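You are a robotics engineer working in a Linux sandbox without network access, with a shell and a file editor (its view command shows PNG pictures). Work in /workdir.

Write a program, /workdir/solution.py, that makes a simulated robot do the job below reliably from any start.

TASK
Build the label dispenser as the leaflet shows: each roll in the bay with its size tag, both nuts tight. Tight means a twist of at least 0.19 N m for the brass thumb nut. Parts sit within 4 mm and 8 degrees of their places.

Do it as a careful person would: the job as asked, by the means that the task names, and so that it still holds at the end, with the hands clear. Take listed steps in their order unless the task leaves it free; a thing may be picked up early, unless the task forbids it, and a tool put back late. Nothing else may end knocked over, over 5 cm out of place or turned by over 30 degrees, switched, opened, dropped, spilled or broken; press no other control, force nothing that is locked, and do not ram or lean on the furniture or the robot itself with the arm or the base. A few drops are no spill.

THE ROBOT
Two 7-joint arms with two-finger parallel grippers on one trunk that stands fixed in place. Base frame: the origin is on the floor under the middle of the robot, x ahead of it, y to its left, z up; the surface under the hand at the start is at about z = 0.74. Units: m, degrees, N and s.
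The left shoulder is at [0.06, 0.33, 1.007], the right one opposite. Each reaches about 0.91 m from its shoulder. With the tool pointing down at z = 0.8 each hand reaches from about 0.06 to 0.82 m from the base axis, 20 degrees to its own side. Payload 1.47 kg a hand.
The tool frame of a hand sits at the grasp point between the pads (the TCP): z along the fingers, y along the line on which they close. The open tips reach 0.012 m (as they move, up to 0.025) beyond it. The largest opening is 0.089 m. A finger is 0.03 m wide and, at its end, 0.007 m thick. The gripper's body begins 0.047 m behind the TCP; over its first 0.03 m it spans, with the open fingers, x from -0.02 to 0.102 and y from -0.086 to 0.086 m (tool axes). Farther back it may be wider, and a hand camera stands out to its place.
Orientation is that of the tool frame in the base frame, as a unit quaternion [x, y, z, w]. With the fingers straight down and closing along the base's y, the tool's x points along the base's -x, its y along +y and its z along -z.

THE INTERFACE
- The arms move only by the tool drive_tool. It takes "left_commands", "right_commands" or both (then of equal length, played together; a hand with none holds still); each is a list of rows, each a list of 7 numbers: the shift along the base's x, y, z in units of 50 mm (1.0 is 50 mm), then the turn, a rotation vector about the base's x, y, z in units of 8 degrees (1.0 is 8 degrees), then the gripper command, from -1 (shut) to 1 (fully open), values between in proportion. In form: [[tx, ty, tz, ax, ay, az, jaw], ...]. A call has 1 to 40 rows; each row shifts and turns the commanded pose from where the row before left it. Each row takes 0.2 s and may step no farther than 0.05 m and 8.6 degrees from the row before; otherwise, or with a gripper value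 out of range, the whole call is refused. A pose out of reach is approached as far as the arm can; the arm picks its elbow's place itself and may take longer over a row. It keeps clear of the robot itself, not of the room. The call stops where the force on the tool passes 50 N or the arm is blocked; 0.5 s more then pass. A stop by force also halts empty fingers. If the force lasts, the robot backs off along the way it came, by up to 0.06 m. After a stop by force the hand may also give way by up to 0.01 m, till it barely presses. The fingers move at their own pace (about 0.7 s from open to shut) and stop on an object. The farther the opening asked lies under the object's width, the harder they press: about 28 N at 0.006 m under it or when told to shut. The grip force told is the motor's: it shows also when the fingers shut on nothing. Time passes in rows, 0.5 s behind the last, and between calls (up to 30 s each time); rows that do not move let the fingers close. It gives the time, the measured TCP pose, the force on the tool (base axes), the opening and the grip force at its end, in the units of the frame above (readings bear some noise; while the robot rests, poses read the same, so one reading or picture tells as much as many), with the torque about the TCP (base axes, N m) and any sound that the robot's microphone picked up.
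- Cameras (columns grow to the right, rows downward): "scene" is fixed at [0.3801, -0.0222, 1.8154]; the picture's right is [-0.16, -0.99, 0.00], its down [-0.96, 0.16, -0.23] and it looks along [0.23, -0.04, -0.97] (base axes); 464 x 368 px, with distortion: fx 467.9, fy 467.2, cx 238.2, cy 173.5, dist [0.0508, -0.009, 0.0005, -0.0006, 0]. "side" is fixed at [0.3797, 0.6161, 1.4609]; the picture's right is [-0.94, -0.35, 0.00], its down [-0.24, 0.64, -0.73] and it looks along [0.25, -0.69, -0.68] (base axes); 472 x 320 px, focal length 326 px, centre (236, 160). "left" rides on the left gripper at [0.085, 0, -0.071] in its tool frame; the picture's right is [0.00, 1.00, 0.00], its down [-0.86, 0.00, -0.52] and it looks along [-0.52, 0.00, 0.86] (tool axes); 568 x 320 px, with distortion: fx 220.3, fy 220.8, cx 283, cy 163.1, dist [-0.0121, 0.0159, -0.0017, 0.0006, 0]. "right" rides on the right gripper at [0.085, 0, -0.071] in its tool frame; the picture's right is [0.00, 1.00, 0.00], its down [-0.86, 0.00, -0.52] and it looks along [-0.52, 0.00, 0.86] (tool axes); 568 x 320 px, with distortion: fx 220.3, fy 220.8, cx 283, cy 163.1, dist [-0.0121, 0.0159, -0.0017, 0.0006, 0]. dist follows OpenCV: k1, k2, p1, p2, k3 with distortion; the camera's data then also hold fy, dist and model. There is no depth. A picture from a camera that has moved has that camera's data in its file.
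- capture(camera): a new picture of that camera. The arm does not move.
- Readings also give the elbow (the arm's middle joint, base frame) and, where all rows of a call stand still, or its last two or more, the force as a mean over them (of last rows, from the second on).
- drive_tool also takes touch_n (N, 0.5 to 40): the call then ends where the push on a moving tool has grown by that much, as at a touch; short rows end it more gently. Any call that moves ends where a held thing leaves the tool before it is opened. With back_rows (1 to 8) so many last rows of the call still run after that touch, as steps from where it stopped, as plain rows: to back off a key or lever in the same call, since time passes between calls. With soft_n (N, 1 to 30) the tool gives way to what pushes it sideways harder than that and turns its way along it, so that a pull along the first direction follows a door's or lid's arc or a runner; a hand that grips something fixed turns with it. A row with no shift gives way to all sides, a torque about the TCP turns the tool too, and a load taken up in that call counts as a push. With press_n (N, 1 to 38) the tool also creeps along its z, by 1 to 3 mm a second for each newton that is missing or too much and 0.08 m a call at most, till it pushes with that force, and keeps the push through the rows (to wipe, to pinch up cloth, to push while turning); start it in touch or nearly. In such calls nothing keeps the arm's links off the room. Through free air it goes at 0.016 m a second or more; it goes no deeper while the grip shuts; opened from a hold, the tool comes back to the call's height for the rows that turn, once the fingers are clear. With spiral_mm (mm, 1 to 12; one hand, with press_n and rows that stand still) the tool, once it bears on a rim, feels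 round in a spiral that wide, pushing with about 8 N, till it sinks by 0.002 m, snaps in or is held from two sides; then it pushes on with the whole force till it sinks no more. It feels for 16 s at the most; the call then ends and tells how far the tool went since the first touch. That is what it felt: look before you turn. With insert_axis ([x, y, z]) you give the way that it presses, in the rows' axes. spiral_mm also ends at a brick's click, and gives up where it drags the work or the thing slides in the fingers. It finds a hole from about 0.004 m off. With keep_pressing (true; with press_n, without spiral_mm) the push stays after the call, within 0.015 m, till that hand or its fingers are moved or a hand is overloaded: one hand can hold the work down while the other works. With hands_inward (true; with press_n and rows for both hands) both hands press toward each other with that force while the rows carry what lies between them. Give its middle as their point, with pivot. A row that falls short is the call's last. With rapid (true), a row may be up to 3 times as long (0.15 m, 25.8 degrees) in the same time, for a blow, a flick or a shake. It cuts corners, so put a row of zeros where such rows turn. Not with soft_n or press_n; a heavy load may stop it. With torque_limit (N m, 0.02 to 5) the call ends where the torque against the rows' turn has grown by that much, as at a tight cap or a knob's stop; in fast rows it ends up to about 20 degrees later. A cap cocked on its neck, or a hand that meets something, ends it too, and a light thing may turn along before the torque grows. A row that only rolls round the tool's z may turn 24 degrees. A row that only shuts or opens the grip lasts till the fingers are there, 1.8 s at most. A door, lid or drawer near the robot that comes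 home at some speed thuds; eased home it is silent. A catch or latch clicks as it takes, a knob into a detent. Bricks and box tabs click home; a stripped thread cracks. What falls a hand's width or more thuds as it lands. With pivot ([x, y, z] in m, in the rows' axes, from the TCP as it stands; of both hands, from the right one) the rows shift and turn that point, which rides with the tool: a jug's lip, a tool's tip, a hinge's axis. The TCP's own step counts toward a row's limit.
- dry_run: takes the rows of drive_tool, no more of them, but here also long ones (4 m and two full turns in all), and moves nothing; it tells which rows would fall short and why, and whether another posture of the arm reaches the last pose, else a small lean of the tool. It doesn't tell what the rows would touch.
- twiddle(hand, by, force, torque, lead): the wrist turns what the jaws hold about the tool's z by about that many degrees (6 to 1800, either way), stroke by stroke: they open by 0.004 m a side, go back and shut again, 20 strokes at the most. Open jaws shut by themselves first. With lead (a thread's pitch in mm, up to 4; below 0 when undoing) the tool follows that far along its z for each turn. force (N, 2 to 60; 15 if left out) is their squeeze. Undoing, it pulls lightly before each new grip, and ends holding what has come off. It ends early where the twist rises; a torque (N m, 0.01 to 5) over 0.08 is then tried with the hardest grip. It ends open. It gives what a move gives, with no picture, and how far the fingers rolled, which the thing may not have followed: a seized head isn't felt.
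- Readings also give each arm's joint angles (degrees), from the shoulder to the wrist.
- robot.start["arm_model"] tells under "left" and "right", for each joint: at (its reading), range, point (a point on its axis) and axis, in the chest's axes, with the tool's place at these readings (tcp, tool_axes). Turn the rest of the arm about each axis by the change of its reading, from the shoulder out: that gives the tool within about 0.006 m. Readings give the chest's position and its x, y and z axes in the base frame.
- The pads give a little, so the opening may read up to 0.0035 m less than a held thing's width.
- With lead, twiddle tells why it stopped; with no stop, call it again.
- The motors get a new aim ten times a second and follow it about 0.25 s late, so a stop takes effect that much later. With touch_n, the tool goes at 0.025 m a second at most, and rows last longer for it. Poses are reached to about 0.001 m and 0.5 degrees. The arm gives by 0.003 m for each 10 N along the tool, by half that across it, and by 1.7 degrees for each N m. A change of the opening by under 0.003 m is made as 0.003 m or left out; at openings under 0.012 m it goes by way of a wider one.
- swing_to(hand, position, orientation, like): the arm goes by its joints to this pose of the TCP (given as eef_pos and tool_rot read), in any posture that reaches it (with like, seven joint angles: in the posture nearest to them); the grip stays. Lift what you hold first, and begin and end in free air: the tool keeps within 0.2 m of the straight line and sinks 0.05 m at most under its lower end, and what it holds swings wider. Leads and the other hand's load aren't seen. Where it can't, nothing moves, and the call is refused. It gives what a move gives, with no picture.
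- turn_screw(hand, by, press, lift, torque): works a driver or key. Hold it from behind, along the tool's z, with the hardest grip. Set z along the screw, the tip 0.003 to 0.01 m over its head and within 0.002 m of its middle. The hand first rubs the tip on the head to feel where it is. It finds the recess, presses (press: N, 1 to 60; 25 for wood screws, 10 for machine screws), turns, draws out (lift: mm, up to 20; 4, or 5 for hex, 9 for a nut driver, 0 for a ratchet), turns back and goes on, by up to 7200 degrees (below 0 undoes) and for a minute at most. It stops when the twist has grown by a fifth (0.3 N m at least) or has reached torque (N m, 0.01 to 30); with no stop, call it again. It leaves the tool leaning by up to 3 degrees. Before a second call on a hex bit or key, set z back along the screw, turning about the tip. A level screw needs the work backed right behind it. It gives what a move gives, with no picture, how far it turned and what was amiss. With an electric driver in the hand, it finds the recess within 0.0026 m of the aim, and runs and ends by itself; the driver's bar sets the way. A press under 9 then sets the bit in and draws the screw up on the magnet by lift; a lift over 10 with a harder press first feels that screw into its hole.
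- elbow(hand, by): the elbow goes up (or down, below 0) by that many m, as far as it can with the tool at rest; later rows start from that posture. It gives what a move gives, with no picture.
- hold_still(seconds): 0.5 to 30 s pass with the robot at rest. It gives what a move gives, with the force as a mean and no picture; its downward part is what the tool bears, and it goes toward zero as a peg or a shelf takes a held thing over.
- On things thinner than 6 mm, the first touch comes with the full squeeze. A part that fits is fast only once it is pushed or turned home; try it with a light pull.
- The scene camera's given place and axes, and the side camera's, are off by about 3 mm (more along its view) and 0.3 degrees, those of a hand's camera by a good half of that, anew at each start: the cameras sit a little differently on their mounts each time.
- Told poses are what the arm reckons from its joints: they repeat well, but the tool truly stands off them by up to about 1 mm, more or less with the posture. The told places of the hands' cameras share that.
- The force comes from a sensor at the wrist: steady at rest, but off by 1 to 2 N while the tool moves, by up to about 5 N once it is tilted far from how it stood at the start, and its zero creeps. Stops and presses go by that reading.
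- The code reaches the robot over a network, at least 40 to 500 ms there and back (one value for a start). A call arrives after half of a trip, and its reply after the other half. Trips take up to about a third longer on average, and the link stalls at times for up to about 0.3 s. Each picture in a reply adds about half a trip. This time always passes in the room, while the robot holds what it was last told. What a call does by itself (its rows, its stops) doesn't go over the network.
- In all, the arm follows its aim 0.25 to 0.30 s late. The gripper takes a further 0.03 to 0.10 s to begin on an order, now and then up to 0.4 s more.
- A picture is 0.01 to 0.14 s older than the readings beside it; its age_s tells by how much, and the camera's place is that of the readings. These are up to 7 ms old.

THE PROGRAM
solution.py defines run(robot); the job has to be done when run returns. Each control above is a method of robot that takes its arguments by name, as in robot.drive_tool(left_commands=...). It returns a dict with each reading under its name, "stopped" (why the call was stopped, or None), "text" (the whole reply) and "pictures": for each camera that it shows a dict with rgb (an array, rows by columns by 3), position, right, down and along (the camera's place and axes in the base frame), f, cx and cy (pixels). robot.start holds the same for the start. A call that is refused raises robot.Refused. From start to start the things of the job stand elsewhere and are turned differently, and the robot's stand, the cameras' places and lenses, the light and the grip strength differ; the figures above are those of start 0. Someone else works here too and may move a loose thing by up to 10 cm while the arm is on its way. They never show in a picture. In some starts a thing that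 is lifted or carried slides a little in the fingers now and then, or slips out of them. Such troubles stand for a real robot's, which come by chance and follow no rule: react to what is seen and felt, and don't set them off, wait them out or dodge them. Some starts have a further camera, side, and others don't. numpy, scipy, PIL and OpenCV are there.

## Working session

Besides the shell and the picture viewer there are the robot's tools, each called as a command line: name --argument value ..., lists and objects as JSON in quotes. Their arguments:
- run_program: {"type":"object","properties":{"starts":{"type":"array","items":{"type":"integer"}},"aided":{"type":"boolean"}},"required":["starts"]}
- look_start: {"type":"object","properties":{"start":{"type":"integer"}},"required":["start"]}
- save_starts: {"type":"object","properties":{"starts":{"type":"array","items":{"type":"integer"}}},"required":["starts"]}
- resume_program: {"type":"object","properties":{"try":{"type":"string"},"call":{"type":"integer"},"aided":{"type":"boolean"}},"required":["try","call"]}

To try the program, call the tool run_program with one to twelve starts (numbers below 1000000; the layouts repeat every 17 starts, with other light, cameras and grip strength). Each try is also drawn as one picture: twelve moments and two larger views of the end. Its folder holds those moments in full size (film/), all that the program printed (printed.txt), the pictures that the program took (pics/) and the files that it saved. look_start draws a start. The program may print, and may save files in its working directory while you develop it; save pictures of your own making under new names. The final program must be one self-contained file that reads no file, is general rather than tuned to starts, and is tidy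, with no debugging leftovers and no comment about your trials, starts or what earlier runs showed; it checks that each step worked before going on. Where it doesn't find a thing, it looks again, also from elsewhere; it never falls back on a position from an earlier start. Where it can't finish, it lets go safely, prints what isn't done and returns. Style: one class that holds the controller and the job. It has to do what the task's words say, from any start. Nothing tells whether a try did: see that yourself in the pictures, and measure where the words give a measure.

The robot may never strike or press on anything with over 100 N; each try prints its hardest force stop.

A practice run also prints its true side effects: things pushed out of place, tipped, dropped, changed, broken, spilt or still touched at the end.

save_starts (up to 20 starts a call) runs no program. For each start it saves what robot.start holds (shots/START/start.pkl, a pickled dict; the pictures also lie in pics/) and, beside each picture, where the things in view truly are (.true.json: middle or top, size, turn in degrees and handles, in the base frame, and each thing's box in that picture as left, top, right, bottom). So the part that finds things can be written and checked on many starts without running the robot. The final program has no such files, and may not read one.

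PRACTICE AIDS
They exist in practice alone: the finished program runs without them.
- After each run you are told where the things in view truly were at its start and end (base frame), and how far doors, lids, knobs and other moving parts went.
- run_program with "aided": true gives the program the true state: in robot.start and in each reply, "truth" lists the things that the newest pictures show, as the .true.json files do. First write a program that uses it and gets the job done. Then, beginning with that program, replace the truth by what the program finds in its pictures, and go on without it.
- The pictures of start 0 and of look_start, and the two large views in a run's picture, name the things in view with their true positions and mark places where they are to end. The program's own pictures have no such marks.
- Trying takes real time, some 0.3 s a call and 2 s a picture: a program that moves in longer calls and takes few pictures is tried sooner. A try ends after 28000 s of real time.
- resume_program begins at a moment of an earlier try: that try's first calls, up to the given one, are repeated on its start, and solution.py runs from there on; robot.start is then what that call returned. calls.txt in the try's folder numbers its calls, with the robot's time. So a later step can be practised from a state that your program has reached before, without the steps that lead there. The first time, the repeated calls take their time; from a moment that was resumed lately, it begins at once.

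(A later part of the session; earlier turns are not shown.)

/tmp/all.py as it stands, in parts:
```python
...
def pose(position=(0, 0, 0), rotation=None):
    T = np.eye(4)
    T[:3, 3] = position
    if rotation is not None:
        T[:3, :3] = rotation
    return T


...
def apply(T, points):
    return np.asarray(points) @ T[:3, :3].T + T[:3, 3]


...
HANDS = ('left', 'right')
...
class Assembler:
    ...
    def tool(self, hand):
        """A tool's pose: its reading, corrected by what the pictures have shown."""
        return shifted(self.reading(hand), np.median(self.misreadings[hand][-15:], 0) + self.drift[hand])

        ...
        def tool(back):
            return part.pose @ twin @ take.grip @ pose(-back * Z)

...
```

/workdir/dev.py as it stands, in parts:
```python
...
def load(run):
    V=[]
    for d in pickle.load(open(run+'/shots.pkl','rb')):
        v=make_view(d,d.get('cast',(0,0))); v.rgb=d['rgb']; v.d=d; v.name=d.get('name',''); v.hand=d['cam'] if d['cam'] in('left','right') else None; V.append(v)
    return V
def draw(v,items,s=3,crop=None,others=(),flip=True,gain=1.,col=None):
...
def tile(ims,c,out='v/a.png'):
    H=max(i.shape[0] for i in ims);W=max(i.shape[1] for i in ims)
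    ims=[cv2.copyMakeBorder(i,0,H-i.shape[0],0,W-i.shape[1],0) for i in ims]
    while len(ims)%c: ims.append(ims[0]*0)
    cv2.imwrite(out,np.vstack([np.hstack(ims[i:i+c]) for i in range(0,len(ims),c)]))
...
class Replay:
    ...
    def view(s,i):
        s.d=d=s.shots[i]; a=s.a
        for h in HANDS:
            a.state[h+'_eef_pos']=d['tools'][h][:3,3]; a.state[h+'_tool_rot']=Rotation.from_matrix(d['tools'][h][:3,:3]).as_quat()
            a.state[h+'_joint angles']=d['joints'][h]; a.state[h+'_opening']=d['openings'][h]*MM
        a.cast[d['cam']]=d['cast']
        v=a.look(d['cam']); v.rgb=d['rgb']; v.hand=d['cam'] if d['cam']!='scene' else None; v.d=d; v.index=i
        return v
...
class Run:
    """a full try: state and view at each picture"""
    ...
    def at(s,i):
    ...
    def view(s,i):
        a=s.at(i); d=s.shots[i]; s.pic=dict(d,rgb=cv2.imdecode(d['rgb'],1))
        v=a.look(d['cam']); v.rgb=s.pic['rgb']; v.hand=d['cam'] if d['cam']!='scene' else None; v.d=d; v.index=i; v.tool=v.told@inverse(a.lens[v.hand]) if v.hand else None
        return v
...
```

```bash
cd /workdir && cat src/c_vision.py; sed -n 1,226p src/e_search.py
```

```text
# ---------------------------------------------------------------- pictures

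def camera_pose(picture):
    axes = np.array([picture['right'], picture['down'], picture['along']], float).T
    return pose(picture['position'], Rotation.from_matrix(axes).as_matrix())


def chroma(rgb):
    """Brightness and the two log colour ratios of each pixel."""
    smooth = cv2.GaussianBlur(np.asarray(rgb, np.float32), (0, 0), .7)
    logs = np.log(smooth + 8)
    return smooth.mean(2), logs[..., :2] - logs[..., 1:]


def colour_cast(picture):
    """The camera's colour cast: the one that makes both the trays' and the table's hues commonest."""
    bright, ratios = chroma(picture['rgb'])
    counts = np.histogram2d(*ratios[(bright > 50) & (bright < 235)].T, [np.arange(-.305, .8, .01)] * 2)[0]
    counts = cv2.GaussianBlur(counts, (0, 0), 2.5)
    casts = np.array(list(product(range(-12, 13), repeat=2)))
    score = -(casts ** 2).sum(1) / 60
    for hue in (WOOD_HUE, TABLE_HUE):
        score += np.log(counts[tuple((casts + np.round(np.multiply(hue, 100)).astype(int) + 30).T)] + 1)
    return casts[score.argmax()] / 100


def colour_maps(rgb, cast):
    """For each of COLOURS, how well each pixel matches it, from 0 to 255."""
    def step(value):
        return 1 / (1 + np.exp(-np.clip(value, -20, 20)))

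    bright, ratios = chroma(rgb)
    ratios = ratios - np.float32(cast)
    a, b = ratios[..., 0], ratios[..., 1]
    strength, maps = np.hypot(a, b), {}
    for name, (first, last, least, most) in PAINTS.items():
        after, before = (b * np.cos(k * DEG) - a * np.sin(k * DEG) for k in (first, last))
        within = np.minimum(np.minimum(after, -before), most - strength)
        maps[name] = step(np.minimum(within, strength - least) / .015)
        if name == 'blue':  # it fades in the shade, where it comes near the colour of the base
            maps[name] = np.maximum(step(np.minimum(within, strength - least * np.clip(.45 + bright / 150, 0, 1)) / .015),
                                    .5 * step(np.minimum(within + .03, strength - .4 * least) / .015))
    grey = np.hypot(a - .03, b - .03)
    logs = np.log(np.asarray(rgb, np.float32).mean(2) + 20)
    spread = np.sqrt(np.maximum(cv2.blur(logs * logs, (7, 7)) - cv2.blur(logs, (7, 7)) ** 2, 0))
    maps['black'] = step((45 - bright) / 5) * step((.36 - grey) / .03) * step((a + b + .24) / .03)
    maps['dark'] = np.maximum(maps['black'], step((100 - bright) / 6) * step((.15 - grey) / .03) * step((a + b + .05) / .02))
    maps['silver'] = (step((bright - 48) / 6) * step((.2 - grey) / .03) * step((a + .04) / .015) *
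                      step((cv2.GaussianBlur(a - b, (0, 0), 1) + .045 + .1 * np.maximum(b - .08, 0)) / .008))
    maps['print'] = cv2.blur(step((spread - .11) / .025) * step((.22 - grey) / .04) * step((bright - 30) / 6), (3, 3))
    maps['tint'] = cv2.dilate(step((grey - .2) / .03) * (1 - maps['wood']), np.ones((3, 3)))
    maps['slate'] = step((.01 - a - b) / .02) * step((a + b + .65) / .05) * step((.2 - np.abs(a - b)) / .03)
    for name in ('red', 'brass', 'yellow', 'green', 'blue'):  # blur eats into small patches
        maps[name] = cv2.dilate(maps[name], cv2.getStructuringElement(cv2.MORPH_CROSS, (3, 3)))
    return np.array([maps[name] * 255 for name in COLOURS], np.uint8)


def make_view(picture, cast=(0, 0)):
    """A picture with its lens, its told pose, its colour classes and its colour gradients."""
    rgb = np.asarray(picture['rgb'], np.float32)
    tone = cv2.transform(cv2.GaussianBlur(rgb, (0, 0), .6),
                         np.array([[.33, .34, .33], [1., -1., 0], [.5, .5, -1.]], np.float32))
    level = cv2.GaussianBlur(tone[..., 0] + 25, (0, 0), 4)[..., None]
    return Record(told=camera_pose(picture), pose=camera_pose(picture), blockers=[], weights=np.ones(3, np.float32),
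                  focal=np.array([picture['f'], picture.get('fy', picture['f'])]),
                  centre=np.array([picture['cx'], picture['cy']]),
                  dist=np.asarray(picture.get('dist', np.zeros(5)), float),
                  size=np.array(rgb.shape[1::-1]), colours=colour_maps(rgb, cast),
                  slope=[cv2.Sobel(tone, cv2.CV_32F, *d, scale=1 / 8) / level for d in ((1, 0), (0, 1))])


def dulled(view):
    """A view in which colour counts for more than brightness, for things with highlights."""
    return Record(**{**vars(view), 'weights': np.float32([.3, 1.5, 1.5])})


def project(view, points):
    """Pixels of points given in the camera's frame; far outside the picture if they are not in front."""
    z = points[..., 2]
    x, y = points[..., 0] / np.maximum(z, 1e-3), points[..., 1] / np.maximum(z, 1e-3)
    k1, k2, p1, p2, k3 = view.dist
    r2 = np.minimum(x * x + y * y, 4.)
    gain = 1 + r2 * (k1 + r2 * (k2 + r2 * k3))
    pixels = np.stack([x * gain + 2 * p1 * x * y + p2 * (r2 + 2 * x * x),
                       y * gain + p1 * (r2 + 2 * y * y) + 2 * p2 * x * y], -1) * view.focal + view.centre
    return np.where((z > .01)[..., None], np.clip(pixels, -9999, 9999), -9999)


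def sight_lines(view, pixels):
    """Directions (base frame) in which pixels look."""
    lens = np.array([[view.focal[0], 0, view.centre[0]], [0, view.focal[1], view.centre[1]], [0, 0, 1]])
    flat = cv2.undistortPoints(pixels.reshape(-1, 1, 2).astype(np.float64), lens, view.dist)[:, 0]
    return unit(np.c_[flat, np.ones(len(flat))]) @ view.pose[:3, :3].T


def in_picture(view, pixels, border=3):
    return ((pixels >= border) & (pixels <= view.size - 1 - border)).all(-1)


def sample(image, pixels):
    """Bilinear values of an image at an array of pixels."""
    flat = pixels.reshape(-1, 2).astype(np.float32)
    rows = max(1, -(-len(flat) // 4096))
    grid = np.resize(flat, (rows * min(4096, max(1, len(flat))), 2)).reshape(rows, -1, 2)
    values = cv2.remap(image, grid, None, cv2.INTER_LINEAR, borderMode=cv2.BORDER_REPLICATE)
    return values.reshape(grid.shape[0] * grid.shape[1], -1)[:len(flat)].reshape(pixels.shape[:-1] + image.shape[2:])


def in_sight(view, points, others):
    """Which points (base frame) the picture shows, given (model, pose, margin) of what may hide them."""
    seen = in_picture(view, project(view, apply(inverse(view.pose), points)))
    for model, T, grow in list(others) + view.blockers:
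        back = inverse(T)
        seen[seen] = ~blocked(model, apply(back, view.pose[:3, 3]), apply(back, points[seen]), grow)
    return seen


def visible_edges(view, model, T, others=(), every=1):
    """The model's edge points and tangents (its own frame) that a view shows."""
    eye = apply(inverse(T), view.pose[:3, 3])
    points, tangents = (a[::every] for a in contour(model, eye))
    keep = np.linalg.norm(np.cross(unit(points - eye), tangents), axis=1) > .25
    heights = points @ T[2, :3] + T[2, 3]
    if np.ptp(heights) > 28 * MM and not model.rounds:  # the foot of an upright plate may be in a holder
        keep &= heights > view.table + 15 * MM
    keep[keep] = in_sight(view, apply(T, points[keep]), [(model, T, -.15 * MM), *others])
    return points[keep], tangents[keep]


def edge_lines(view, T, points, tangents):
    """Pixels and picture normals of edge points; T (one or many) takes them into the camera's frame."""
    R, p = np.swapaxes(T[..., :3, :3], -1, -2), T[..., None, :3, 3]
    pixels = project(view, points @ R + p)
    along = unit(project(view, (points + .5 * MM * tangents) @ R + p) - pixels)
    return pixels, along[..., ::-1] * [-1, 1]


def contrast(view, pixels, normals):
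    """Colour gradient along the normals."""
    return (sample(view.slope[0], pixels) * normals[..., :1] + sample(view.slope[1], pixels) * normals[..., 1:]) * view.weights


def match_edges(view, pixels, normals, reach):
    """Offset of the likeliest picture edge along each normal, and a weight for it."""
    steps = np.arange(-np.ceil(2 * reach + 1), np.ceil(2 * reach + 1) + .1, .5)
    line = pixels[:, None] + steps[:, None] * normals[:, None]
    side = 1.2 * normals[:, None, ::-1] * [1, -1]
    profile = np.linalg.norm(sum(contrast(view, line + k * side, normals[:, None]) for k in (-1, 0, 1)) / 3, axis=2)
    left, mid, right = profile[:, :-2], profile[:, 1:-1], profile[:, 2:]
    offsets = steps[1:-1] + .25 * (left - right) / np.minimum(left - 2 * mid + right, -1e-9)
    strength = mid ** 2 / (mid ** 2 + .05 ** 2) * ((mid > left) & (mid >= right) & (mid > .012))
    best = (strength * np.exp(-.5 * (steps[1:-1] / reach) ** 2)).argmax(1)
    rows = np.arange(len(pixels))
    weight = strength[rows, best] * in_picture(view, pixels)
    return np.where(weight > 0, offsets[rows, best], 0), weight


def align(terms, transforms, spread, reaches=(2.5, 2, 1.5, 1.2, 1, .8, .7, .7)):
    """Robust Gauss-Newton fit of model edges to picture edges.

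    terms: (view, points, tangents); transforms(x) gives each term's camera-from-model pose;
    spread: prior standard deviations of x about zero. Returns x, its covariance, and for
    each term the share of points that found their edge."""
    spread = np.asarray(spread, float)
    x = np.zeros(len(spread))
    for reach in reaches:
        now = transforms(x)
        moved = [transforms(x + d) for d in np.diag(spread * 1e-3)]
        H, g, support = np.eye(len(x)), -x / spread, []
        for k, (view, points, tangents) in enumerate(terms):
            if not len(points):
                support.append(0.)
                continue
            pixels, normals = edge_lines(view, now[k], points, tangents)
            offset, weight = match_edges(view, pixels, normals, reach)
            support.append(np.mean((weight > .15) & (np.abs(offset) < 1)))
            J = np.zeros((len(points), len(x)))
            for j, other in enumerate(moved):
                if not np.array_equal(other[k], now[k]):
                    J[:, j] = ((project(view, apply(other[k], points)) - pixels) * normals).sum(1) * 1e3
            weight = weight / (1 + (offset / reach) ** 2) ** 2
            H += J.T @ (J * weight[:, None])
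            g += J.T @ (offset * weight)
        x = x + np.linalg.solve(H, g) * spread
    return x, np.linalg.inv(H) * np.outer(spread, spread), support


# ---------------------------------------------------------------- finding parts

def open_pixels(view, known):
    """A map, at a third of the picture's size, of where no known thing covers the view."""
    grid = np.stack(np.meshgrid(*(np.arange(1, n + 2, 3) for n in view.size)), -1)
    eye = view.pose[:3, 3]
    far = eye + 2 * sight_lines(view, grid)
    free = np.ones(len(far), bool)
    for model, T, grow in list(known) + view.blockers:
        back = inverse(T)
        free &= ~blocked(model, apply(back, eye), apply(back, far), grow)
    return free.reshape(grid.shape[:2])


def colours_at(view, free, points, colours):
    """How well points (camera frame) match colours, and whether nothing known hides them."""
    pixels = project(view, points)
    u, v = np.moveaxis(np.clip(pixels + .5, 0, view.size - 1).astype(np.int32), -1, 0)
    return view.colours[colours, v, u] / np.float32(255), free[v // 3, u // 3] & in_picture(view, pixels, 0)


def colour_score(kind, views, masks, poses, count=96):
    """For many poses at once, how far the pictures have the part's colours within its outline and not round it."""
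    aspects, (score, agreed, asked) = kind.aspects, np.zeros((3, len(poses)))
    gain, toll = np.resize(np.float32([1.5, 1.5, -3.6]), count), np.resize(np.float32([.22, .22, 0]), count)
    for view, free in zip(views, masks):
        C = (inverse(view.pose) @ poses).astype(np.float32)
        reach = kind.model.radius * view.focal[0] / np.maximum(C[:, 2, 3], .05)
        near = in_picture(view, project(view, C[:, :3, 3]), -reach[:, None])
        R, centres = C[near, :3, :3], C[near, None, :3, 3]
        side = (-(centres @ R)[:, 0] @ DIRECTIONS.T).argmax(1)
        colours = aspects.colours[side, :count]
        match, shown = colours_at(view, free, aspects.points[side, :count] @ np.swapaxes(R, 1, 2) + centres, colours)
        if kind.glossy:
            shown &= (gain < 0) | ((aspects.points[side, :count] * poses[near, None, 2, :3]).sum(2) > 3 * MM)
        size = np.minimum(aspects.areas[side] * view.focal[0] ** 2 / (centres[:, 0] ** 2).sum(1) / 300, 1)
        score[near] += size * ((match * gain - toll) * shown).mean(1)
        own = shown & (colours == kind.colour) & (gain > 0)
        agreed[near] += size * (match * own).mean(1)
        asked[near] += size * own.mean(1)
    return np.minimum(score, score * agreed / (asked + .1))


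def scattered(poses, spread, count, rng, frame=np.eye(3)):
    """Random poses round each of the given ones; spread is in m and rad along the frame's axes."""
    noise = (rng.normal(size=(len(poses), count, 6)) * spread).reshape(-1, 2, 3) @ frame.T
    noise[::count] = 0
    result = np.repeat(poses, count, 0)
    result[:, :3, 3] += noise[:, 0]
    result[:, :3, :3] = Rotation.from_rotvec(noise[:, 1]).as_matrix() @ result[:, :3, :3]
    return result


def resting_poses(kind, views, masks, levels, area, rng, tilt=0., count=60000):
    """Random ways for a part to lie on given levels in an area (middle, half sizes), where the pictures have its colour.

    Most of them lean, by about tilt."""
    eyes, rays = np.zeros((2, 0, 3))
    for view, free in zip(views, masks):
        v, u = np.nonzero(view.colours[kind.colour] > 150)
        pixels = rng.permutation(np.c_[u, v][free[v // 3, u // 3]])[:6000]
        if len(pixels):
            rays = np.vstack([rays, sight_lines(view, pixels)])
            eyes = np.vstack([eyes, np.tile(view.pose[:3, 3], (len(pixels), 1))])

    def reaching(heights):
        return eyes + rays * ((heights - eyes[:, 2]) / np.minimum(rays[:, 2], -1e-3))[:, None]

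    inside = np.flatnonzero((np.abs(reaching(max(levels))[:, :2] - area[0][:2]) < np.add(area[1], .03)).all(1))
    if not len(inside):
        return np.zeros((0, 4, 4))
    pick = rng.choice(inside, count)
    eyes, rays = eyes[pick], rays[pick]
    rests = np.array(kind.rests + kind.rests[:1])
    which = rng.integers(len(rests), size=count)
    poses = np.tile(np.eye(4), (count, 1, 1))
    yaws = rng.uniform(0, 4, (count, 1))
    yaws[::3] = np.round(yaws[::3])  # things on trays tend to lie square
    leans = rng.normal(size=(count, 3)) * [tilt, tilt, 0] * rng.choice([0, .5, 1.2], (count, 1))
    poses[:, :3, :3] = (Rotation.from_rotvec(leans) * Rotation.from_rotvec(yaws * np.pi / 2 * Z)).as_matrix() @ rests[which]
    poses[:, 2, 3] = rng.choice(levels, count) - (np.float32(poses[:, 2, :3]) @ np.float32(kind.model.corners.T)).min(1)
    own = kind.probes.points[kind.probes.colours == kind.colour]
    offsets = (poses[:, :3, :3] @ rng.choice(own, count)[..., None])[..., 0]
    spots = reaching(poses[:, 2, 3] + offsets[:, 2])
    poses[:, :2, 3] = (spots - offsets)[:, :2]
    agreed, asked = np.zeros((2, count))
    for view, free in zip(views, masks):
        match, shown = colours_at(view, free, apply(inverse(view.pose), spots), kind.colour)
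        agreed, asked = agreed + match * shown, asked + shown
    _, cell, crowd = np.unique(np.round(spots[:, :2] / .025) @ [1, 1000], return_inverse=True, return_counts=True)
    chance = (agreed / (asked + 1)) ** 2 / (crowd[cell] + 30) * (np.abs(poses[:, :2, 3] - area[0][:2]) < area[1]).all(1)
    best = np.argsort(-chance / rng.random(count))[:count // 6]
    return poses[best[chance[best] > 0]]


def outline_gap(kind, A, B):
    """How far (m) the part's ends are apart in two poses, its symmetries aside."""
    error = gap(A, nearest_twin(kind, B, A))
    return np.linalg.norm(error[:3]) + np.linalg.norm(error[3:]) * kind.model.radius


def nearest_twin(kind, T, other):
    """Of the poses that look the same as T, the one that is turned most like the other."""
    twins = T @ kind.symmetries
    twin = twins[np.einsum('nij,ij->n', twins[:, :3, :3], other[:3, :3]).argmax()]
    if kind.round:
        R = twin[:3, :3].T @ other[:3, :3]
        twin = twin @ pose(rotation=turn(Z, np.arctan2(R[1, 0] - R[0, 1], R[0, 0] + R[1, 1]) / DEG))
    return twin


def settled(kind, T):
    """T with a round part's y axis level, and without a tilt that is too small to be real."""
    if kind.round:
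        axis = T[:3, 2]
        y = unit(np.cross(Z if abs(axis[2]) < .95 else X, axis))
        T = pose(T[:3, 3], np.c_[np.cross(y, axis), y, axis])
    up = T[:3, :3] @ (np.eye(3)[np.abs(T[2, :3]).argmax()] * np.sign(T[2, :3]))
    tilt = np.cross(up, Z)
    return nudged(T, np.r_[0, 0, 0, tilt]) if np.linalg.norm(tilt) * kind.model.radius < 2.5 * MM else T


def best_poses(kind, views, masks, poses, spread, rng, count, frame=np.eye(3)):
    """Distinct poses among the given ones that fit the colours best, each improved by random steps."""
    def distinct(poses, scores, count, apart):
        kept = []
        ends = np.abs(poses[:, :3, :3]) @ kind.model.corners.max(0)
        marks = np.c_[poses[:, :3, 3], ends, poses[:, :3, 2] * kind.model.radius * (len(kind.symmetries) == 24)]
        while len(kept) < count and len(scores) and scores.max() > -np.inf:
            kept.append(scores.argmax())
            scores[np.linalg.norm(marks - marks[kept[-1]], axis=1) < apart] = -np.inf
        return poses[kept]

    size = kind.model.radius
    poses = distinct(poses, colour_score(kind, views, masks, poses, 36), 4 * count, .25 * min(size, .06))
    if not len(poses):
        return poses
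    for scale, probes in ((1.5, 48), (1, 48), (.7, 48), (.5, 96), (.35, 96), (.25, 96), (.15, 96)):
        trials = scattered(poses, np.multiply(spread, scale), 40, rng, frame)
        scores = colour_score(kind, views, masks, trials, probes).reshape(len(poses), -1)
        poses = trials.reshape(len(poses), -1, 4, 4)[np.arange(len(poses)), scores.argmax(1)]
        if scale < .6:
            poses = distinct(poses, scores.max(1), count, .15 * min(size, .04))
    return poses


def judge(kind, views, T, known):
    """How well a pose agrees with the pictures: shares of edges and of colours found, and points in view.

    Pictures from near count for more."""
    sums, count, probes = np.zeros((3, 2)), 0, kind.probes
    for view in views:
        C = inverse(view.pose) @ T
        points, tangents = visible_edges(view, kind.model, T, known)
        if len(points) > 8:
            offset, weight = match_edges(view, *edge_lines(view, C, points, tangents), 1.)
            edges = np.minimum(weight / .3, 1) * np.exp(-.5 * (offset / .9) ** 2)
            seen = (unit(inverse(C)[:3, 3] - probes.points) * probes.normals).sum(1) > .2
            if kind.glossy:  # its sides mirror what it lies on
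                seen &= probes.normals @ T[2, :3] > .55
            seen[seen] = in_sight(view, apply(T, probes.points[seen]), known)
            u, v = (project(view, apply(C, probes.points[seen])) + .5).astype(int).T
            colours = view.colours[probes.colours[seen], v, u] / 255
            nearness = min((view.focal[0] / max(C[2, 3], .1) / 1000) ** 2, 2)
            sums += nearness * np.array([(a.sum(), len(a)) for a in (edges, colours, colours[probes.colours[seen] == kind.colour])])
            count += len(points)
    edges, *colours = (sums[:, 0] + [0, 2, 2]) / (sums[:, 1] + [1, 4, 4])
    return Record(pose=T, edges=edges, colour=min(colours), pattern=colours[0], seen=count / len(kind.model.points),
                  quality=edges * min(colours))


def loose_spread(kind):
    """How well the pose of a part that has been found is known."""
    swing = min(7 * DEG, 2.5 * MM / kind.model.radius)
    return np.array([2 * MM, 2 * MM, 1.5 * MM, swing / 3, swing / 3, swing])


def convincing(fit):
    return fit.edges > .5 and fit.colour > (.3 if fit.edges > .62 else .4) and fit.seen > .4


def beyond_doubt(fit):
    return convincing(fit) and fit.edges > .62


def letter_up(kind, views, T, known):
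    """A tag's pose, turned in its plane so that the edge which its letter is nearest to is the top."""
    band = np.array(list(product(np.linspace(-7, 7, 12), (0,), np.linspace(7.5, 12, 5)))) * MM
    turns, ink = [T @ pose(rotation=turn(Y, a)) for a in range(0, 360, 90)], np.zeros((4, 2))
    for view, (k, turned) in product(views, enumerate(turns)):
        line = view.pose[:3, 3] - T[:3, 3]
        facing = unit(line) @ T[:3, 1]
        points = apply(turned, band + 1.5 * MM * np.sign(facing) * Y)
        points = points[in_sight(view, points, known) & ((points[:, 2] > view.table + 18 * MM) | (abs(T[2, 1]) > .5))]
        if abs(facing) > .3 and len(points):
            pixels = project(view, apply(inverse(view.pose), points))
            slope = np.hypot(*(sample(image, pixels)[:, 0] for image in view.slope))
            ink[k] += facing ** 2 / (line @ line) * np.array([slope.sum(), len(slope)])
    ink = ink[:, 0] / (ink[:, 1] + .1 * ink[:, 1].max() + 1e-9)
    return turns[(ink - np.roll(ink, 2) + .005 * np.array([turned[2, 2] for turned in turns])).argmax()]


def edge_terms(kind, views, T, known, count=10000):
    """For each view that shows the part, up to so many of its visible edge points and their tangents."""
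    terms = [(view, *visible_edges(view, kind.model, T, known)) for view in views]
    return [(view, p[::len(p) // count + 1], t[::len(p) // count + 1]) for view, p, t in terms if len(p) > 8]


def edge_score(terms, poses):
    """For many poses at once, how much of the part's edges falls on edges in the pictures."""
    score = np.zeros(len(poses))
    for view, points, tangents in terms:
        if len(points):
            pixels, normals = edge_lines(view, inverse(view.pose) @ poses, points, tangents)
            strength = (contrast(view, pixels, normals) ** 2).sum(-1) * in_picture(view, pixels)
            score += (strength / (strength + .05 ** 2)).sum(1)
    return score


def shaken(kind, views, T, known, spread, rng, frame=np.eye(3)):
    """The pose near T with the best edge score."""
    terms = edge_terms(kind, views, T, known, 120)
    poses = T[None]
    for scale, count, keep in ((1, 400, 8), (.4, 40, 4), (.15, 40, 1)):
```

```bash
cd /workdir && export OMP_NUM_THREADS=1 OPENBLAS_NUM_THREADS=1 && cat > t72.py <<'E'
from dev import *
R=Run('026_start178'); ims=[]
for i in (135,136,139,140,145,146,149,150):
    v=R.view(i); a=R.at(i); p=a.parts[10]
    stud=apply(a.base.pose,[-.057,-.14,.0445])
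    hand=[h for h in HANDS if a.held[h]][0]
    print(i,v.hand,'nut',(p.pose[:3,3]-stud)*1000,p.pose[:3,2],'tool',(a.tool(hand)[:3,3]-stud)*1000,a.tool(hand)[:3,:3].T.ravel(),'hold',p.hold[:3,3]*1000)
    ims.append(draw(v,[(p.kind.model,p.pose),(a.base.kind.model,a.base.pose)],s=4,crop=((p.pose[:3,3]+stud)/2,110,100),gain=1.3))
tile(ims,4)
E
python t72.py;  awk '/===== 10 nut/,/===== 11 /' runs/026_start178/log.txt | cut -c1-190 | sed -n 44,110p
```

```text
135 left nut [-0.27  0.01 17.89] [0. 0. 1.] tool [-0.21  4.89 38.4 ] [ 0.   -0.97  0.26 -1.   -0.    0.   -0.   -0.26 -0.97] hold [-0.61  0.   21.07]
136 right nut [-0.27  0.01 17.89] [0. 0. 1.] tool [-0.21  4.89 38.4 ] [ 0.   -0.97  0.26 -1.   -0.    0.   -0.   -0.26 -0.97] hold [-0.61  0.   21.07]
139 left nut [ 0.06  0.31 23.67] [-0.  0.  1.] tool [ 1.79  2.47 40.08] [-0.   -1.    0.02 -1.    0.   -0.    0.   -0.02 -1.  ] hold [ 1.83  1.79 16.46]
140 right nut [ 0.06  0.31 23.67] [-0.  0.  1.] tool [ 1.79  2.47 40.08] [-0.   -1.    0.02 -1.    0.   -0.    0.   -0.02 -1.  ] hold [ 1.83  1.79 16.46]
145 left nut [-4.29 -1.02 19.35] [-0.  0.  1.] tool [-2.04  1.   33.28] [-0.   -1.    0.02 -1.    0.   -0.    0.   -0.02 -1.  ] hold [ 1.73  2.26 13.96]
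146 right nut [-4.29 -1.02 19.35] [-0.  0.  1.] tool [-2.04  1.   33.28] [-0.   -1.    0.02 -1.    0.   -0.    0.   -0.02 -1.  ] hold [ 1.73  2.26 13.96]
149 left nut [-5.17 -0.3  18.6 ] [-0. -0.  1.] tool [-3.04  1.5  32.75] [ 0.   -1.    0.02 -1.   -0.    0.    0.   -0.02 -1.  ] hold [ 1.56  2.13 14.19]
150 right nut [-5.17 -0.3  18.6 ] [-0. -0.  1.] tool [-3.04  1.5  32.75] [ 0.   -1.    0.02 -1.   -0.    0.    0.   -0.02 -1.  ] hold [ 1.56  2.13 14.19]
c696  p160 t1471 cpu 507 ===== 10 nut
c701  p162 t1479 cpu 510   locate nut e0.75 c0.96 s1.4 [ 522.4 -264.9  756.8] axis [-0.1 -6.  -8. ] moved 6.8
c701  p162 t1479 cpu 588   plan nut right 5.9 w26 o38 back0 tilt 8/45 at [-3.  0.  8.] ASIDE [ 402. -232.  768.]
c704  p163 t1514 cpu 588   sight e0.68 c0.95 s0.7 [-0.2 -0.  -0.2] mm [ 0.7 -0.2  0.2] deg
c710  p163 t1524 cpu 588   clasped w26.0 off -1.5
c715  p163 t1536 cpu 588    short 5.8 F [0.7 0.4 0.5]
c723  p165 t1546 cpu 591   locate nut e0.80 c0.93 s1.3 [ 401.2 -233.4  761.4] axis [  0.3 -10.    0.4] moved 1.8
c723  p165 t1546 cpu 593   search nut 2 e0.79 c0.93 s1.1 [ 401.2 -233.1  761.5] [6.6 7.5 0.2]
c723  p165 t1546 cpu 637   plan nut right 3.5 w26 o38 back0 tilt 29/59 at [-4.  0.  0.] ASIDE [ 438. -304.  764.]
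c727  p166 t1581 cpu 637   sight e0.73 c0.98 s0.6 [-0.1  0.   0.3] mm [-0.  -0.  -0.4] deg
c735  p166 t1598 cpu 637   clasped w26.0 off 1.2
c739  p166 t1615 cpu 637    short 11.0 F [-0.2 -0.4  0.7]
c750  p168 t1632 cpu 640   locate nut e0.83 c0.96 s1.1 [ 437.7 -304.1  758.4] axis [ 0.3 -0.8 10. ] moved 5.5
c750  p168 t1632 cpu 642   search nut 2 e0.83 c0.96 s1.1 [ 437.7 -304.3  758.2] [ 0.7 -0.3 10. ]
c750  p168 t1632 cpu 644   plan nut right 0.1 w26 o38 back0 tilt 0/0 at [ 0.  0. -2.]
c753  p169 t1642 cpu 644   sight e0.90 c0.98 s0.5 [ 0.2 -0.1 -0.3] mm [-0. -0. -0.] deg
c759  p169 t1654 cpu 644   clasped w26.0 off 0.3
c769  p171 t1670 cpu 645   hold 2.3 e0.81 c0.85 s0.7 [-1.5 -0.6 -1.6] mm [-0. -0. -0.] deg
c774  p173 t1674 cpu 645   hold 0.9 e0.82 c0.85 s0.8 [-0.5 -0.3 -0.7] mm [0. 0. 0.] deg
c779  p173 t1682 cpu 645    short 1.2 F [2.6 1.8 0. ]
c783  p175 t1686 cpu 646   sits False e0.93 c0.97 s1.0 [-1.4  0.5  0.8] mm [-6.6 27.4  0. ] deg
c788  p177 t1692 cpu 649   locate nut e0.80 c0.92 s1.0 [ 496.7 -238.6  790.7] axis [4.2 0.6 9.1] moved 6.3
c788  p177 t1692 cpu 651   search nut 2 e0.81 c0.92 s1.1 [ 496.8 -238.5  790.7] [2.4 3.3 9.1]
c788  p177 t1692 cpu 651   sits False e0.65 c0.90 s1.1 [1.2 0.6 3.9] mm [-10.   19.7   0. ] deg
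c788  p177 t1692 cpu 653   plan nut right 0.5 w26 o38 back0 tilt 7/15 at [ 1.  0. -2.]
c791  p178 t1702 cpu 653   sight e0.77 c0.77 s0.5 [0.3 0.8 0.8] mm [ 3.7  1.6 -1.6] deg
c797  p178 t1711 cpu 653   clasped w26.0 off -0.1
c801  p178 t1719 cpu 653   NO WATCHER
c802  p179 t1719 cpu 654   hold 0.3 e0.76 c0.67 s0.4 [ 0.  -0.2 -0.1] mm [0. 0. 0.] deg
c809  p179 t1729 cpu 654    short 9.8 F [ 0.3 -0.2 -0.2]
c811  p180 t1730 cpu 654   hold 0.1 e0.77 c0.71 s0.4 [ 0.  -0.  -0.1] mm [0. 0. 0.] deg
c819  p180 t1740 cpu 654    short 1.7 F [-1.9  1.5  1.4]
c822  p181 t1744 cpu 654   sits True e0.88 c0.75 s0.5 [-0.9  0.3  0.4] mm [-0.5 -1.4 -0. ] deg
c832  p181 t1760 cpu 654      stop twiddle right None z67.6 F [0.5 0.3 0.7] T [-0.04, 0.07, 0.02] w38.0
c832  p181 t1760 cpu 654          ['fingers rolled: 720.0'] [9.2, 10.3, 2.7, 133.6, -1.1, 36.9, 13.0]
c834  p181 t1811 cpu 654      stop twiddle right None z65.2 F [0.4 0.1 0.5] T [-0.02, 0.06, 0.02] w38.0
c834  p181 t1811 cpu 654          ['fingers rolled: 720.0'] [8.4, 10.8, 3.7, 133.2, -2.1, 37.1, 14.6]
c836  p181 t1863 cpu 654      stop twiddle right None z63.6 F [0.5 0.1 0.5] T [-0.02, 0.07, 0.01] w38.0
c836  p181 t1863 cpu 654          ['fingers rolled: 720.0'] [7.9, 11.1, 4.0, 133.1, -2.0, 37.0, 14.1]
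c838  p181 t1915 cpu 654      stop twiddle right the twist at the wrist rose to the torque asked for z63.4 F [0.4 0.  0.3] T [0.0, 0.06, 0.01] w38.0
c838  p181 t1915 cpu 654          ['fingers rolled: 1.0'] [9.0, 11.1, 2.9, 133.2, -1.6, 36.5, 24.0]
c841  p181 t1930 cpu 654      stop drive_tool right stopped in row 3 (right hand): the torque grew by the amount asked; th z63.4 F [1.  0.  0.2] T [-0.04, 0.08, -0.06] w24.8
c848  p183 t1940 cpu 655   sits True e0.83 c0.77 s1.1 [-1.5  0.5  0.5] mm [-2.6 -1.1  0. ] deg
c848  p183 t1940 cpu 655 ===== 11 XL tag
```

View /workdir/v/a.png

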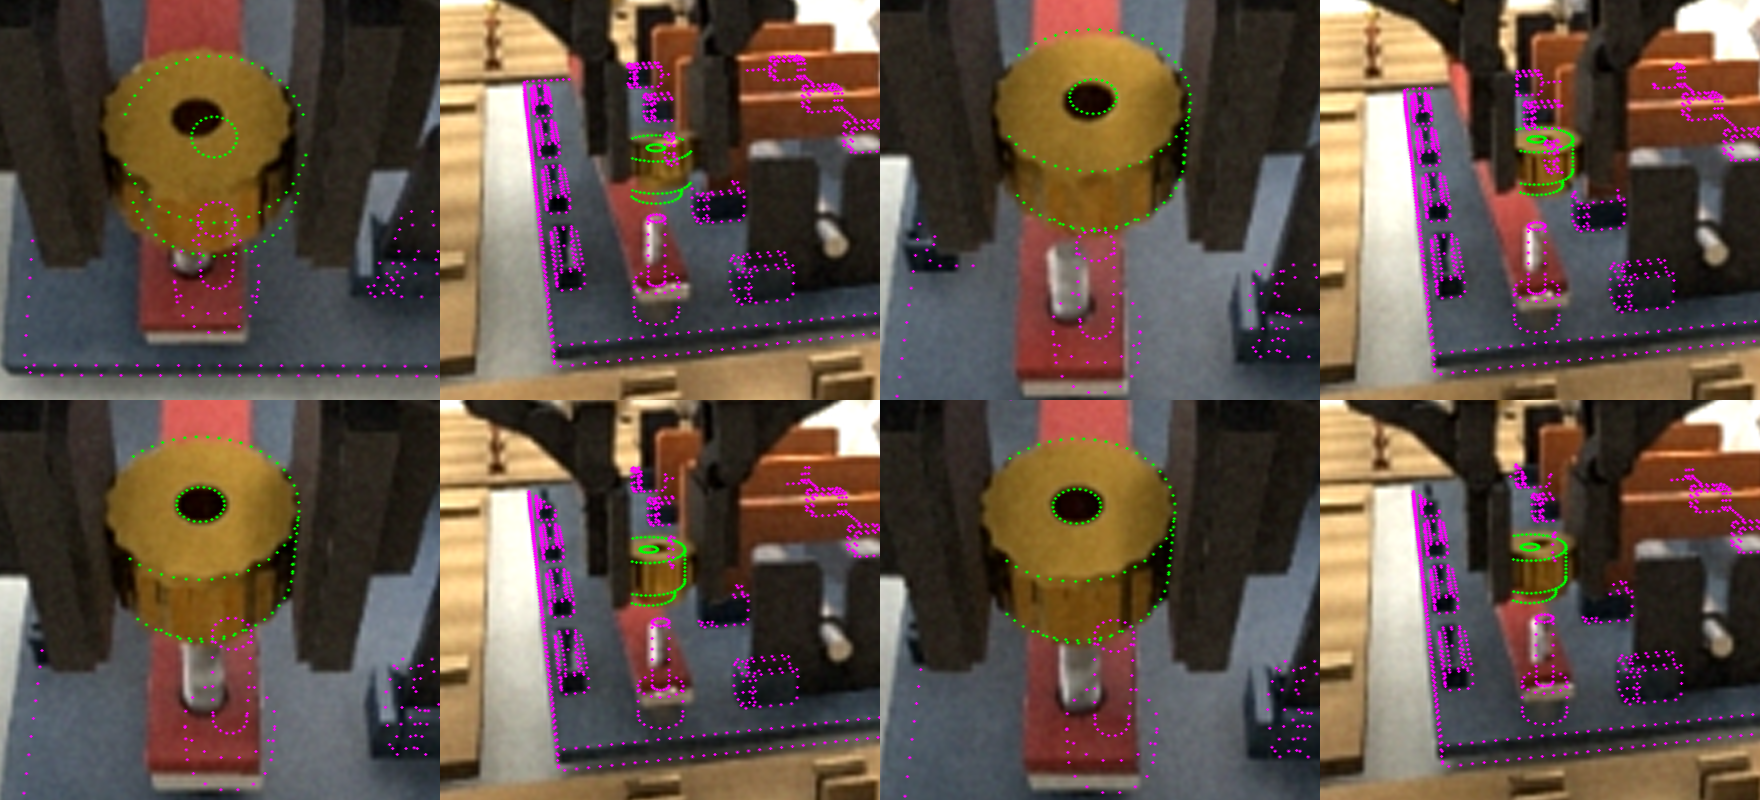

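```bash
cd /workdir && export OMP_NUM_THREADS=1 OPENBLAS_NUM_THREADS=1 && for d in runs/02[56]*; do echo $d $(grep -m1 " base " $d/log.txt | cut -c26-260 | sed 's/array//g'); done; cat > t73.py <<'E'
from dev import *
for d in sorted(glob.glob('runs/02[56]*')):
    S=pickle.load(open(d+'/shots.pkl','rb')); out={h:[] for h in HANDS}
    for s0,s1 in zip(S,S[1:]):
        n=s1['snap']
        for h,k in n['held'].items():
            if k is not None and n['parts'][k][1] is not None and s0['snap']['held'][h]==k and not np.allclose(s0['snap']['parts'][k][1],n['parts'][k][1]):
                out[h].append(n['parts'][k][1][1,3]*1000)
    print(d[5:],{h:np.array(v).round(1) for h,v in out.items()})
E
python t73.py
```

```text
runs/025_start106 base [600.1 0.7 740.5] -0.03 [(([-0.7, 0.6, 0. ]), '[-0.7 1. 0.5] mm [ 0.1 -0.1 0.2] deg'), (([ 0.7, -0.6, 0. ]), '[-0.4 -0.6 -1. ] mm [0.2 0. 0. ] deg')]
runs/025_start137 base [ 600.9 -148.8 741.5] -0.01 [(([0.5, 0.4, 1.3]), '[1.5 0.5 1.3] mm [ 0.1 0.1 -0.1] deg'), (([-0.5, -0.4, -1.3]), '[ 1. 0.6 -0.2] mm [-0.1 0.1 -0.1] deg')]
runs/025_start139 base [499.6 -49.2 739.4] 0.22 [(([0.2, 0.6, 0.4]), '[1.7 0.6 3.2] mm [-0.1 0.2 0.2] deg'), (([-0.3, -0.6, -0.4]), '[ 2.6 1.4 -2.6] mm [0.1 0. 0. ] deg')]
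runs/025_start146 base [500.1 -0.8 739.8] -0.03 [(([-0. , -0.9, 0.2]), '[ 1.9 -0.6 -4.3] mm [-0.1 0. 0.1] deg'), (([ 0. , 0.9, -0.2]), '[ 1.1 2.3 -1.4] mm [ 0.1 0.2 -0.1] deg')]
runs/025_start151 base [500.2 -99.2 740. ] 0.30 [(([ 0.1, -0.4, 1.1]), '[ 0.3 1.8 -0.2] mm [ 0.1 0. -0. ] deg'), (([-0.1, 0.4, -1.1]), '[ 0.2 0.5 -1.4] mm [ 0.1 -0.1 0.2] deg')]
runs/025_start155 base [649.5 -49.2 739.6] 0.02 [(([-0.2, 0.8, 0.6]), '[ 0.9 -0.6 -3.1] mm [-0. 0.3 -0.2] deg'), (([ 0.2, -0.8, -0.6]), '[ 0.6 0.2 -3.1] mm [-0.1 0.3 0.3] deg')]
runs/026_start172 base [649.3 -49.9 740.1] 0.06 [(([-0.5, -0.1, 0.8]), '[ 0.3 1. -2.3] mm [-0.2 0.2 -0.3] deg'), (([ 0.5, 0.1, -0.8]), '[1.4 0.4 1.6] mm [-0.2 0.1 0.1] deg')]
runs/026_start174 base [599.9 0.6 740.2] -0.01 [(([0.3, 0.4, 0.5]), '[ 0.7 1.1 -1.3] mm [ 0.1 0.2 -0. ] deg'), (([-0.3, -0.4, -0.4]), '[1.2 2.5 0.4] mm [ 0. -0. -0.1] deg')]
runs/026_start176 base [550.9 -0.6 739.8] 0.01 [(([-0.1, -1. , 0.4]), '[0.2 0.8 1.5] mm [-0. 0. 0.1] deg'), (([ 0.1, 1. , -0.4]), '[ 1.3 1.2 -2.1] mm [ 0. 0. -0.] deg')]
runs/026_start177 base [599.9 0.2 740.4] 0.06 [(([-0.5, 0.2, 0.7]), '[ 1.8 0.8 -0.1] mm [-0. 0.1 -0. ] deg'), (([ 0.5, -0.2, -0.7]), '[ 0.4 1.4 -1.8] mm [0. 0.1 0.1] deg')]
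runs/026_start178 base [ 552.3 -100.2 741.4] 0.02 [(([-0.3, -0.2, -0.8]), '[-0.3 0.9 -1.2] mm [-0.3 -0.1 -0. ] deg'), (([0.3, 0.2, 0.7]), '[ 1.4 -0. -0.9] mm [0. 0. 0.] deg')]
runs/026_start179 base [ 649.7 -100.7 739.7] -0.09 [(([-0.3, -0.7, 0.7]), '[ 0.6 1.2 -3. ] mm [ 0.1 0.2 -0.1] deg'), (([ 0.3, 0.7, -0.7]), '[ 1.3 -0.2 -0.2] mm [-0.1 0.2 0. ] deg')]
runs/026_start180 base [499.7 0.6 740.2] 0.08 [(([ 0.3, -0.1, 0.5]), '[-0.9 1.4 -0.1] mm [-0.1 0.1 -0.1] deg'), (([-0.3, 0.1, -0.5]), '[1.1 1.5 1.4] mm [-0. 0.1 -0.1] deg')]
runs/026_start181 base [599.9 -0.5 739.6] 0.10 [(([ 0.1, -0.4, 0.3]), '[ 0.5 0.9 -0.7] mm [ 0.1 -0.1 -0. ] deg'), (([-0.1, 0.4, -0.3]), '[-2.2 1.7 -2.6] mm [-0. -0.1 -0. ] deg')]
runs/026_start182 base [649.9 -0.3 740.2] -0.09 [(([ 0.2, -0.7, 1.1]), '[ 0.8 2.2 -0. ] mm [-0.1 0. 0.2] deg'), (([-0.2, 0.7, -1.1]), '[-0.5 1.2 3.5] mm [ 0. 0.2 -0.2] deg')]
runs/026_start183 base [499.9 0.6 740.3] -0.02 [(([0.4, 0.8, 0.5]), '[-0. 1.2 -0.1] mm [0. 0.1 0.2] deg'), (([-0.4, -0.8, -0.5]), '[-0.4 1.4 1.2] mm [-0.1 0.1 0. ] deg')]
runs/026_start184 base [549.1 -0.4 739.6] -0.13 [(([-0.4, 0. , 0.4]), '[ 1.2 -0. -0.3] mm [0.1 0. 0.2] deg'), (([ 0.4, -0. , -0.4]), '[ 0.3 -0.1 -2.2] mm [-0.1 -0.1 0.1] deg')]
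runs/026_start185 base [ 500.2 -100.4 739.6] 0.04 [(([ 0.1, -0.5, 0.3]), '[-0.8 0.4 -0.6] mm [ 0.1 0.1 -0. ] deg'), (([-0.1, 0.5, -0.3]), '[-1. 0.4 0.6] mm [0.2 0.1 0. ] deg')]
025_start106 {'left': array([ 0. ,  0.3,  0.1,  0.2, -0.4, -0.2, -0. ,  0.2, -0.1, -0.8]), 'right': array([0.3, 0.3])}
025_start137 {'left': array([-0.5, -0.4,  0.1,  0.3,  0.1,  0.1,  0.2]), 'right': array([ 0.3, -0. , -0.1, -0. , -0.3, -0.3, -0.5,  0.1,  0.5,  0.2,  0.2,  0.4, -0.2,  0.6,  0.2, -0.1])}
025_start139 {'left': array([-0.8, -0.1, -0.8, -0.3]), 'right': array([-0.2, -0. ,  0. ,  0. , -0.4])}
025_start146 {'left': array([ 0.2, -0.4, -0.5,  0.4,  0.4,  0.4,  0.4]), 'right': array([ 0. , -0.1])}
025_start151 {'left': array([ 0.4, -0.8, -0.6, -0.1, -0.3]), 'right': array([-0. , -1.1, -0.7, -0.3, -0.3, -0.1,  0.1,  0. , -0.2, -0.1, -0.5, -0.5,  0.6,  0.3,  0.1,  0.1,  0.1])}
025_start155 {'left': array([ 0.4,  0.1, -0. ,  0.4,  0.2, -0. ,  0.1,  0. ]), 'right': array([ 0.3,  0.4, -0. ,  0.1])}
026_start172 {'left': array([0.1]), 'right': array([-0.3,  0.1, -0.2, -0.1,  0. , -0.2,  0. ,  0.3,  0.2, -0.1,  0. ,  0.2,  0.1, -0.4,  0.3,  0.2, -0. ,  0.3, -0.3,  0.1,  0.2,  0.1,  0.1])}
026_start174 {'left': array([-0.5, -0.3, -0.5, -0.4, -0.1, -0.5, -0.3, -0.3, -0.6, -0.1]), 'right': array([-0.6,  0.1, -0.6])}
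026_start176 {'left': array([-0.1]), 'right': array([], dtype=float64)}
026_start177 {'left': array([0. , 0.4]), 'right': array([-0. ,  0.2,  0.3])}
026_start178 {'left': array([-0.2,  0. ,  1.4,  1.8,  1.5,  1.7,  2.3,  1.7,  2.1, -0.7, -0.4, -0.9, -0.9, -0.5,  0.7,  1. ,  1.5,  0.7,  0.9,  1. ,  0.9,  1.4,  1.8]), 'right': array([-0.3,  0. ,  0.2, -0.1, -0.1,  0.7,  0.5,  0.2,  0.2, -0.3, -0.1,  0.2,  0.6, -0.3])}
026_start179 {'left': array([], dtype=float64), 'right': array([0.1, 0.3, 0.1, 0.3])}
026_start180 {'left': array([ 0.1, -0.2]), 'right': array([-0.9, -0.9, -0.3, -0.5])}
026_start181 {'left': array([-0.2, -0.2, -0.3, -0.5, -0.2]), 'right': array([0.])}
026_start182 {'left': array([], dtype=float64), 'right': array([-0.4, -0.2, -0.4, -0. ,  0.1, -0. ,  0.1,  0.1])}
026_start183 {'left': array([-0.9]), 'right': array([-0.1])}
026_start184 {'left': array([0.2]), 'right': array([0.6, 0.4, 0.6, 0.4, 0.9, 0.7, 0.6])}
026_start185 {'left': array([-0.2,  0.1, -0.9, -0.2]), 'right': array([-1.7, -0.7,  0. ,  0.3])}
```

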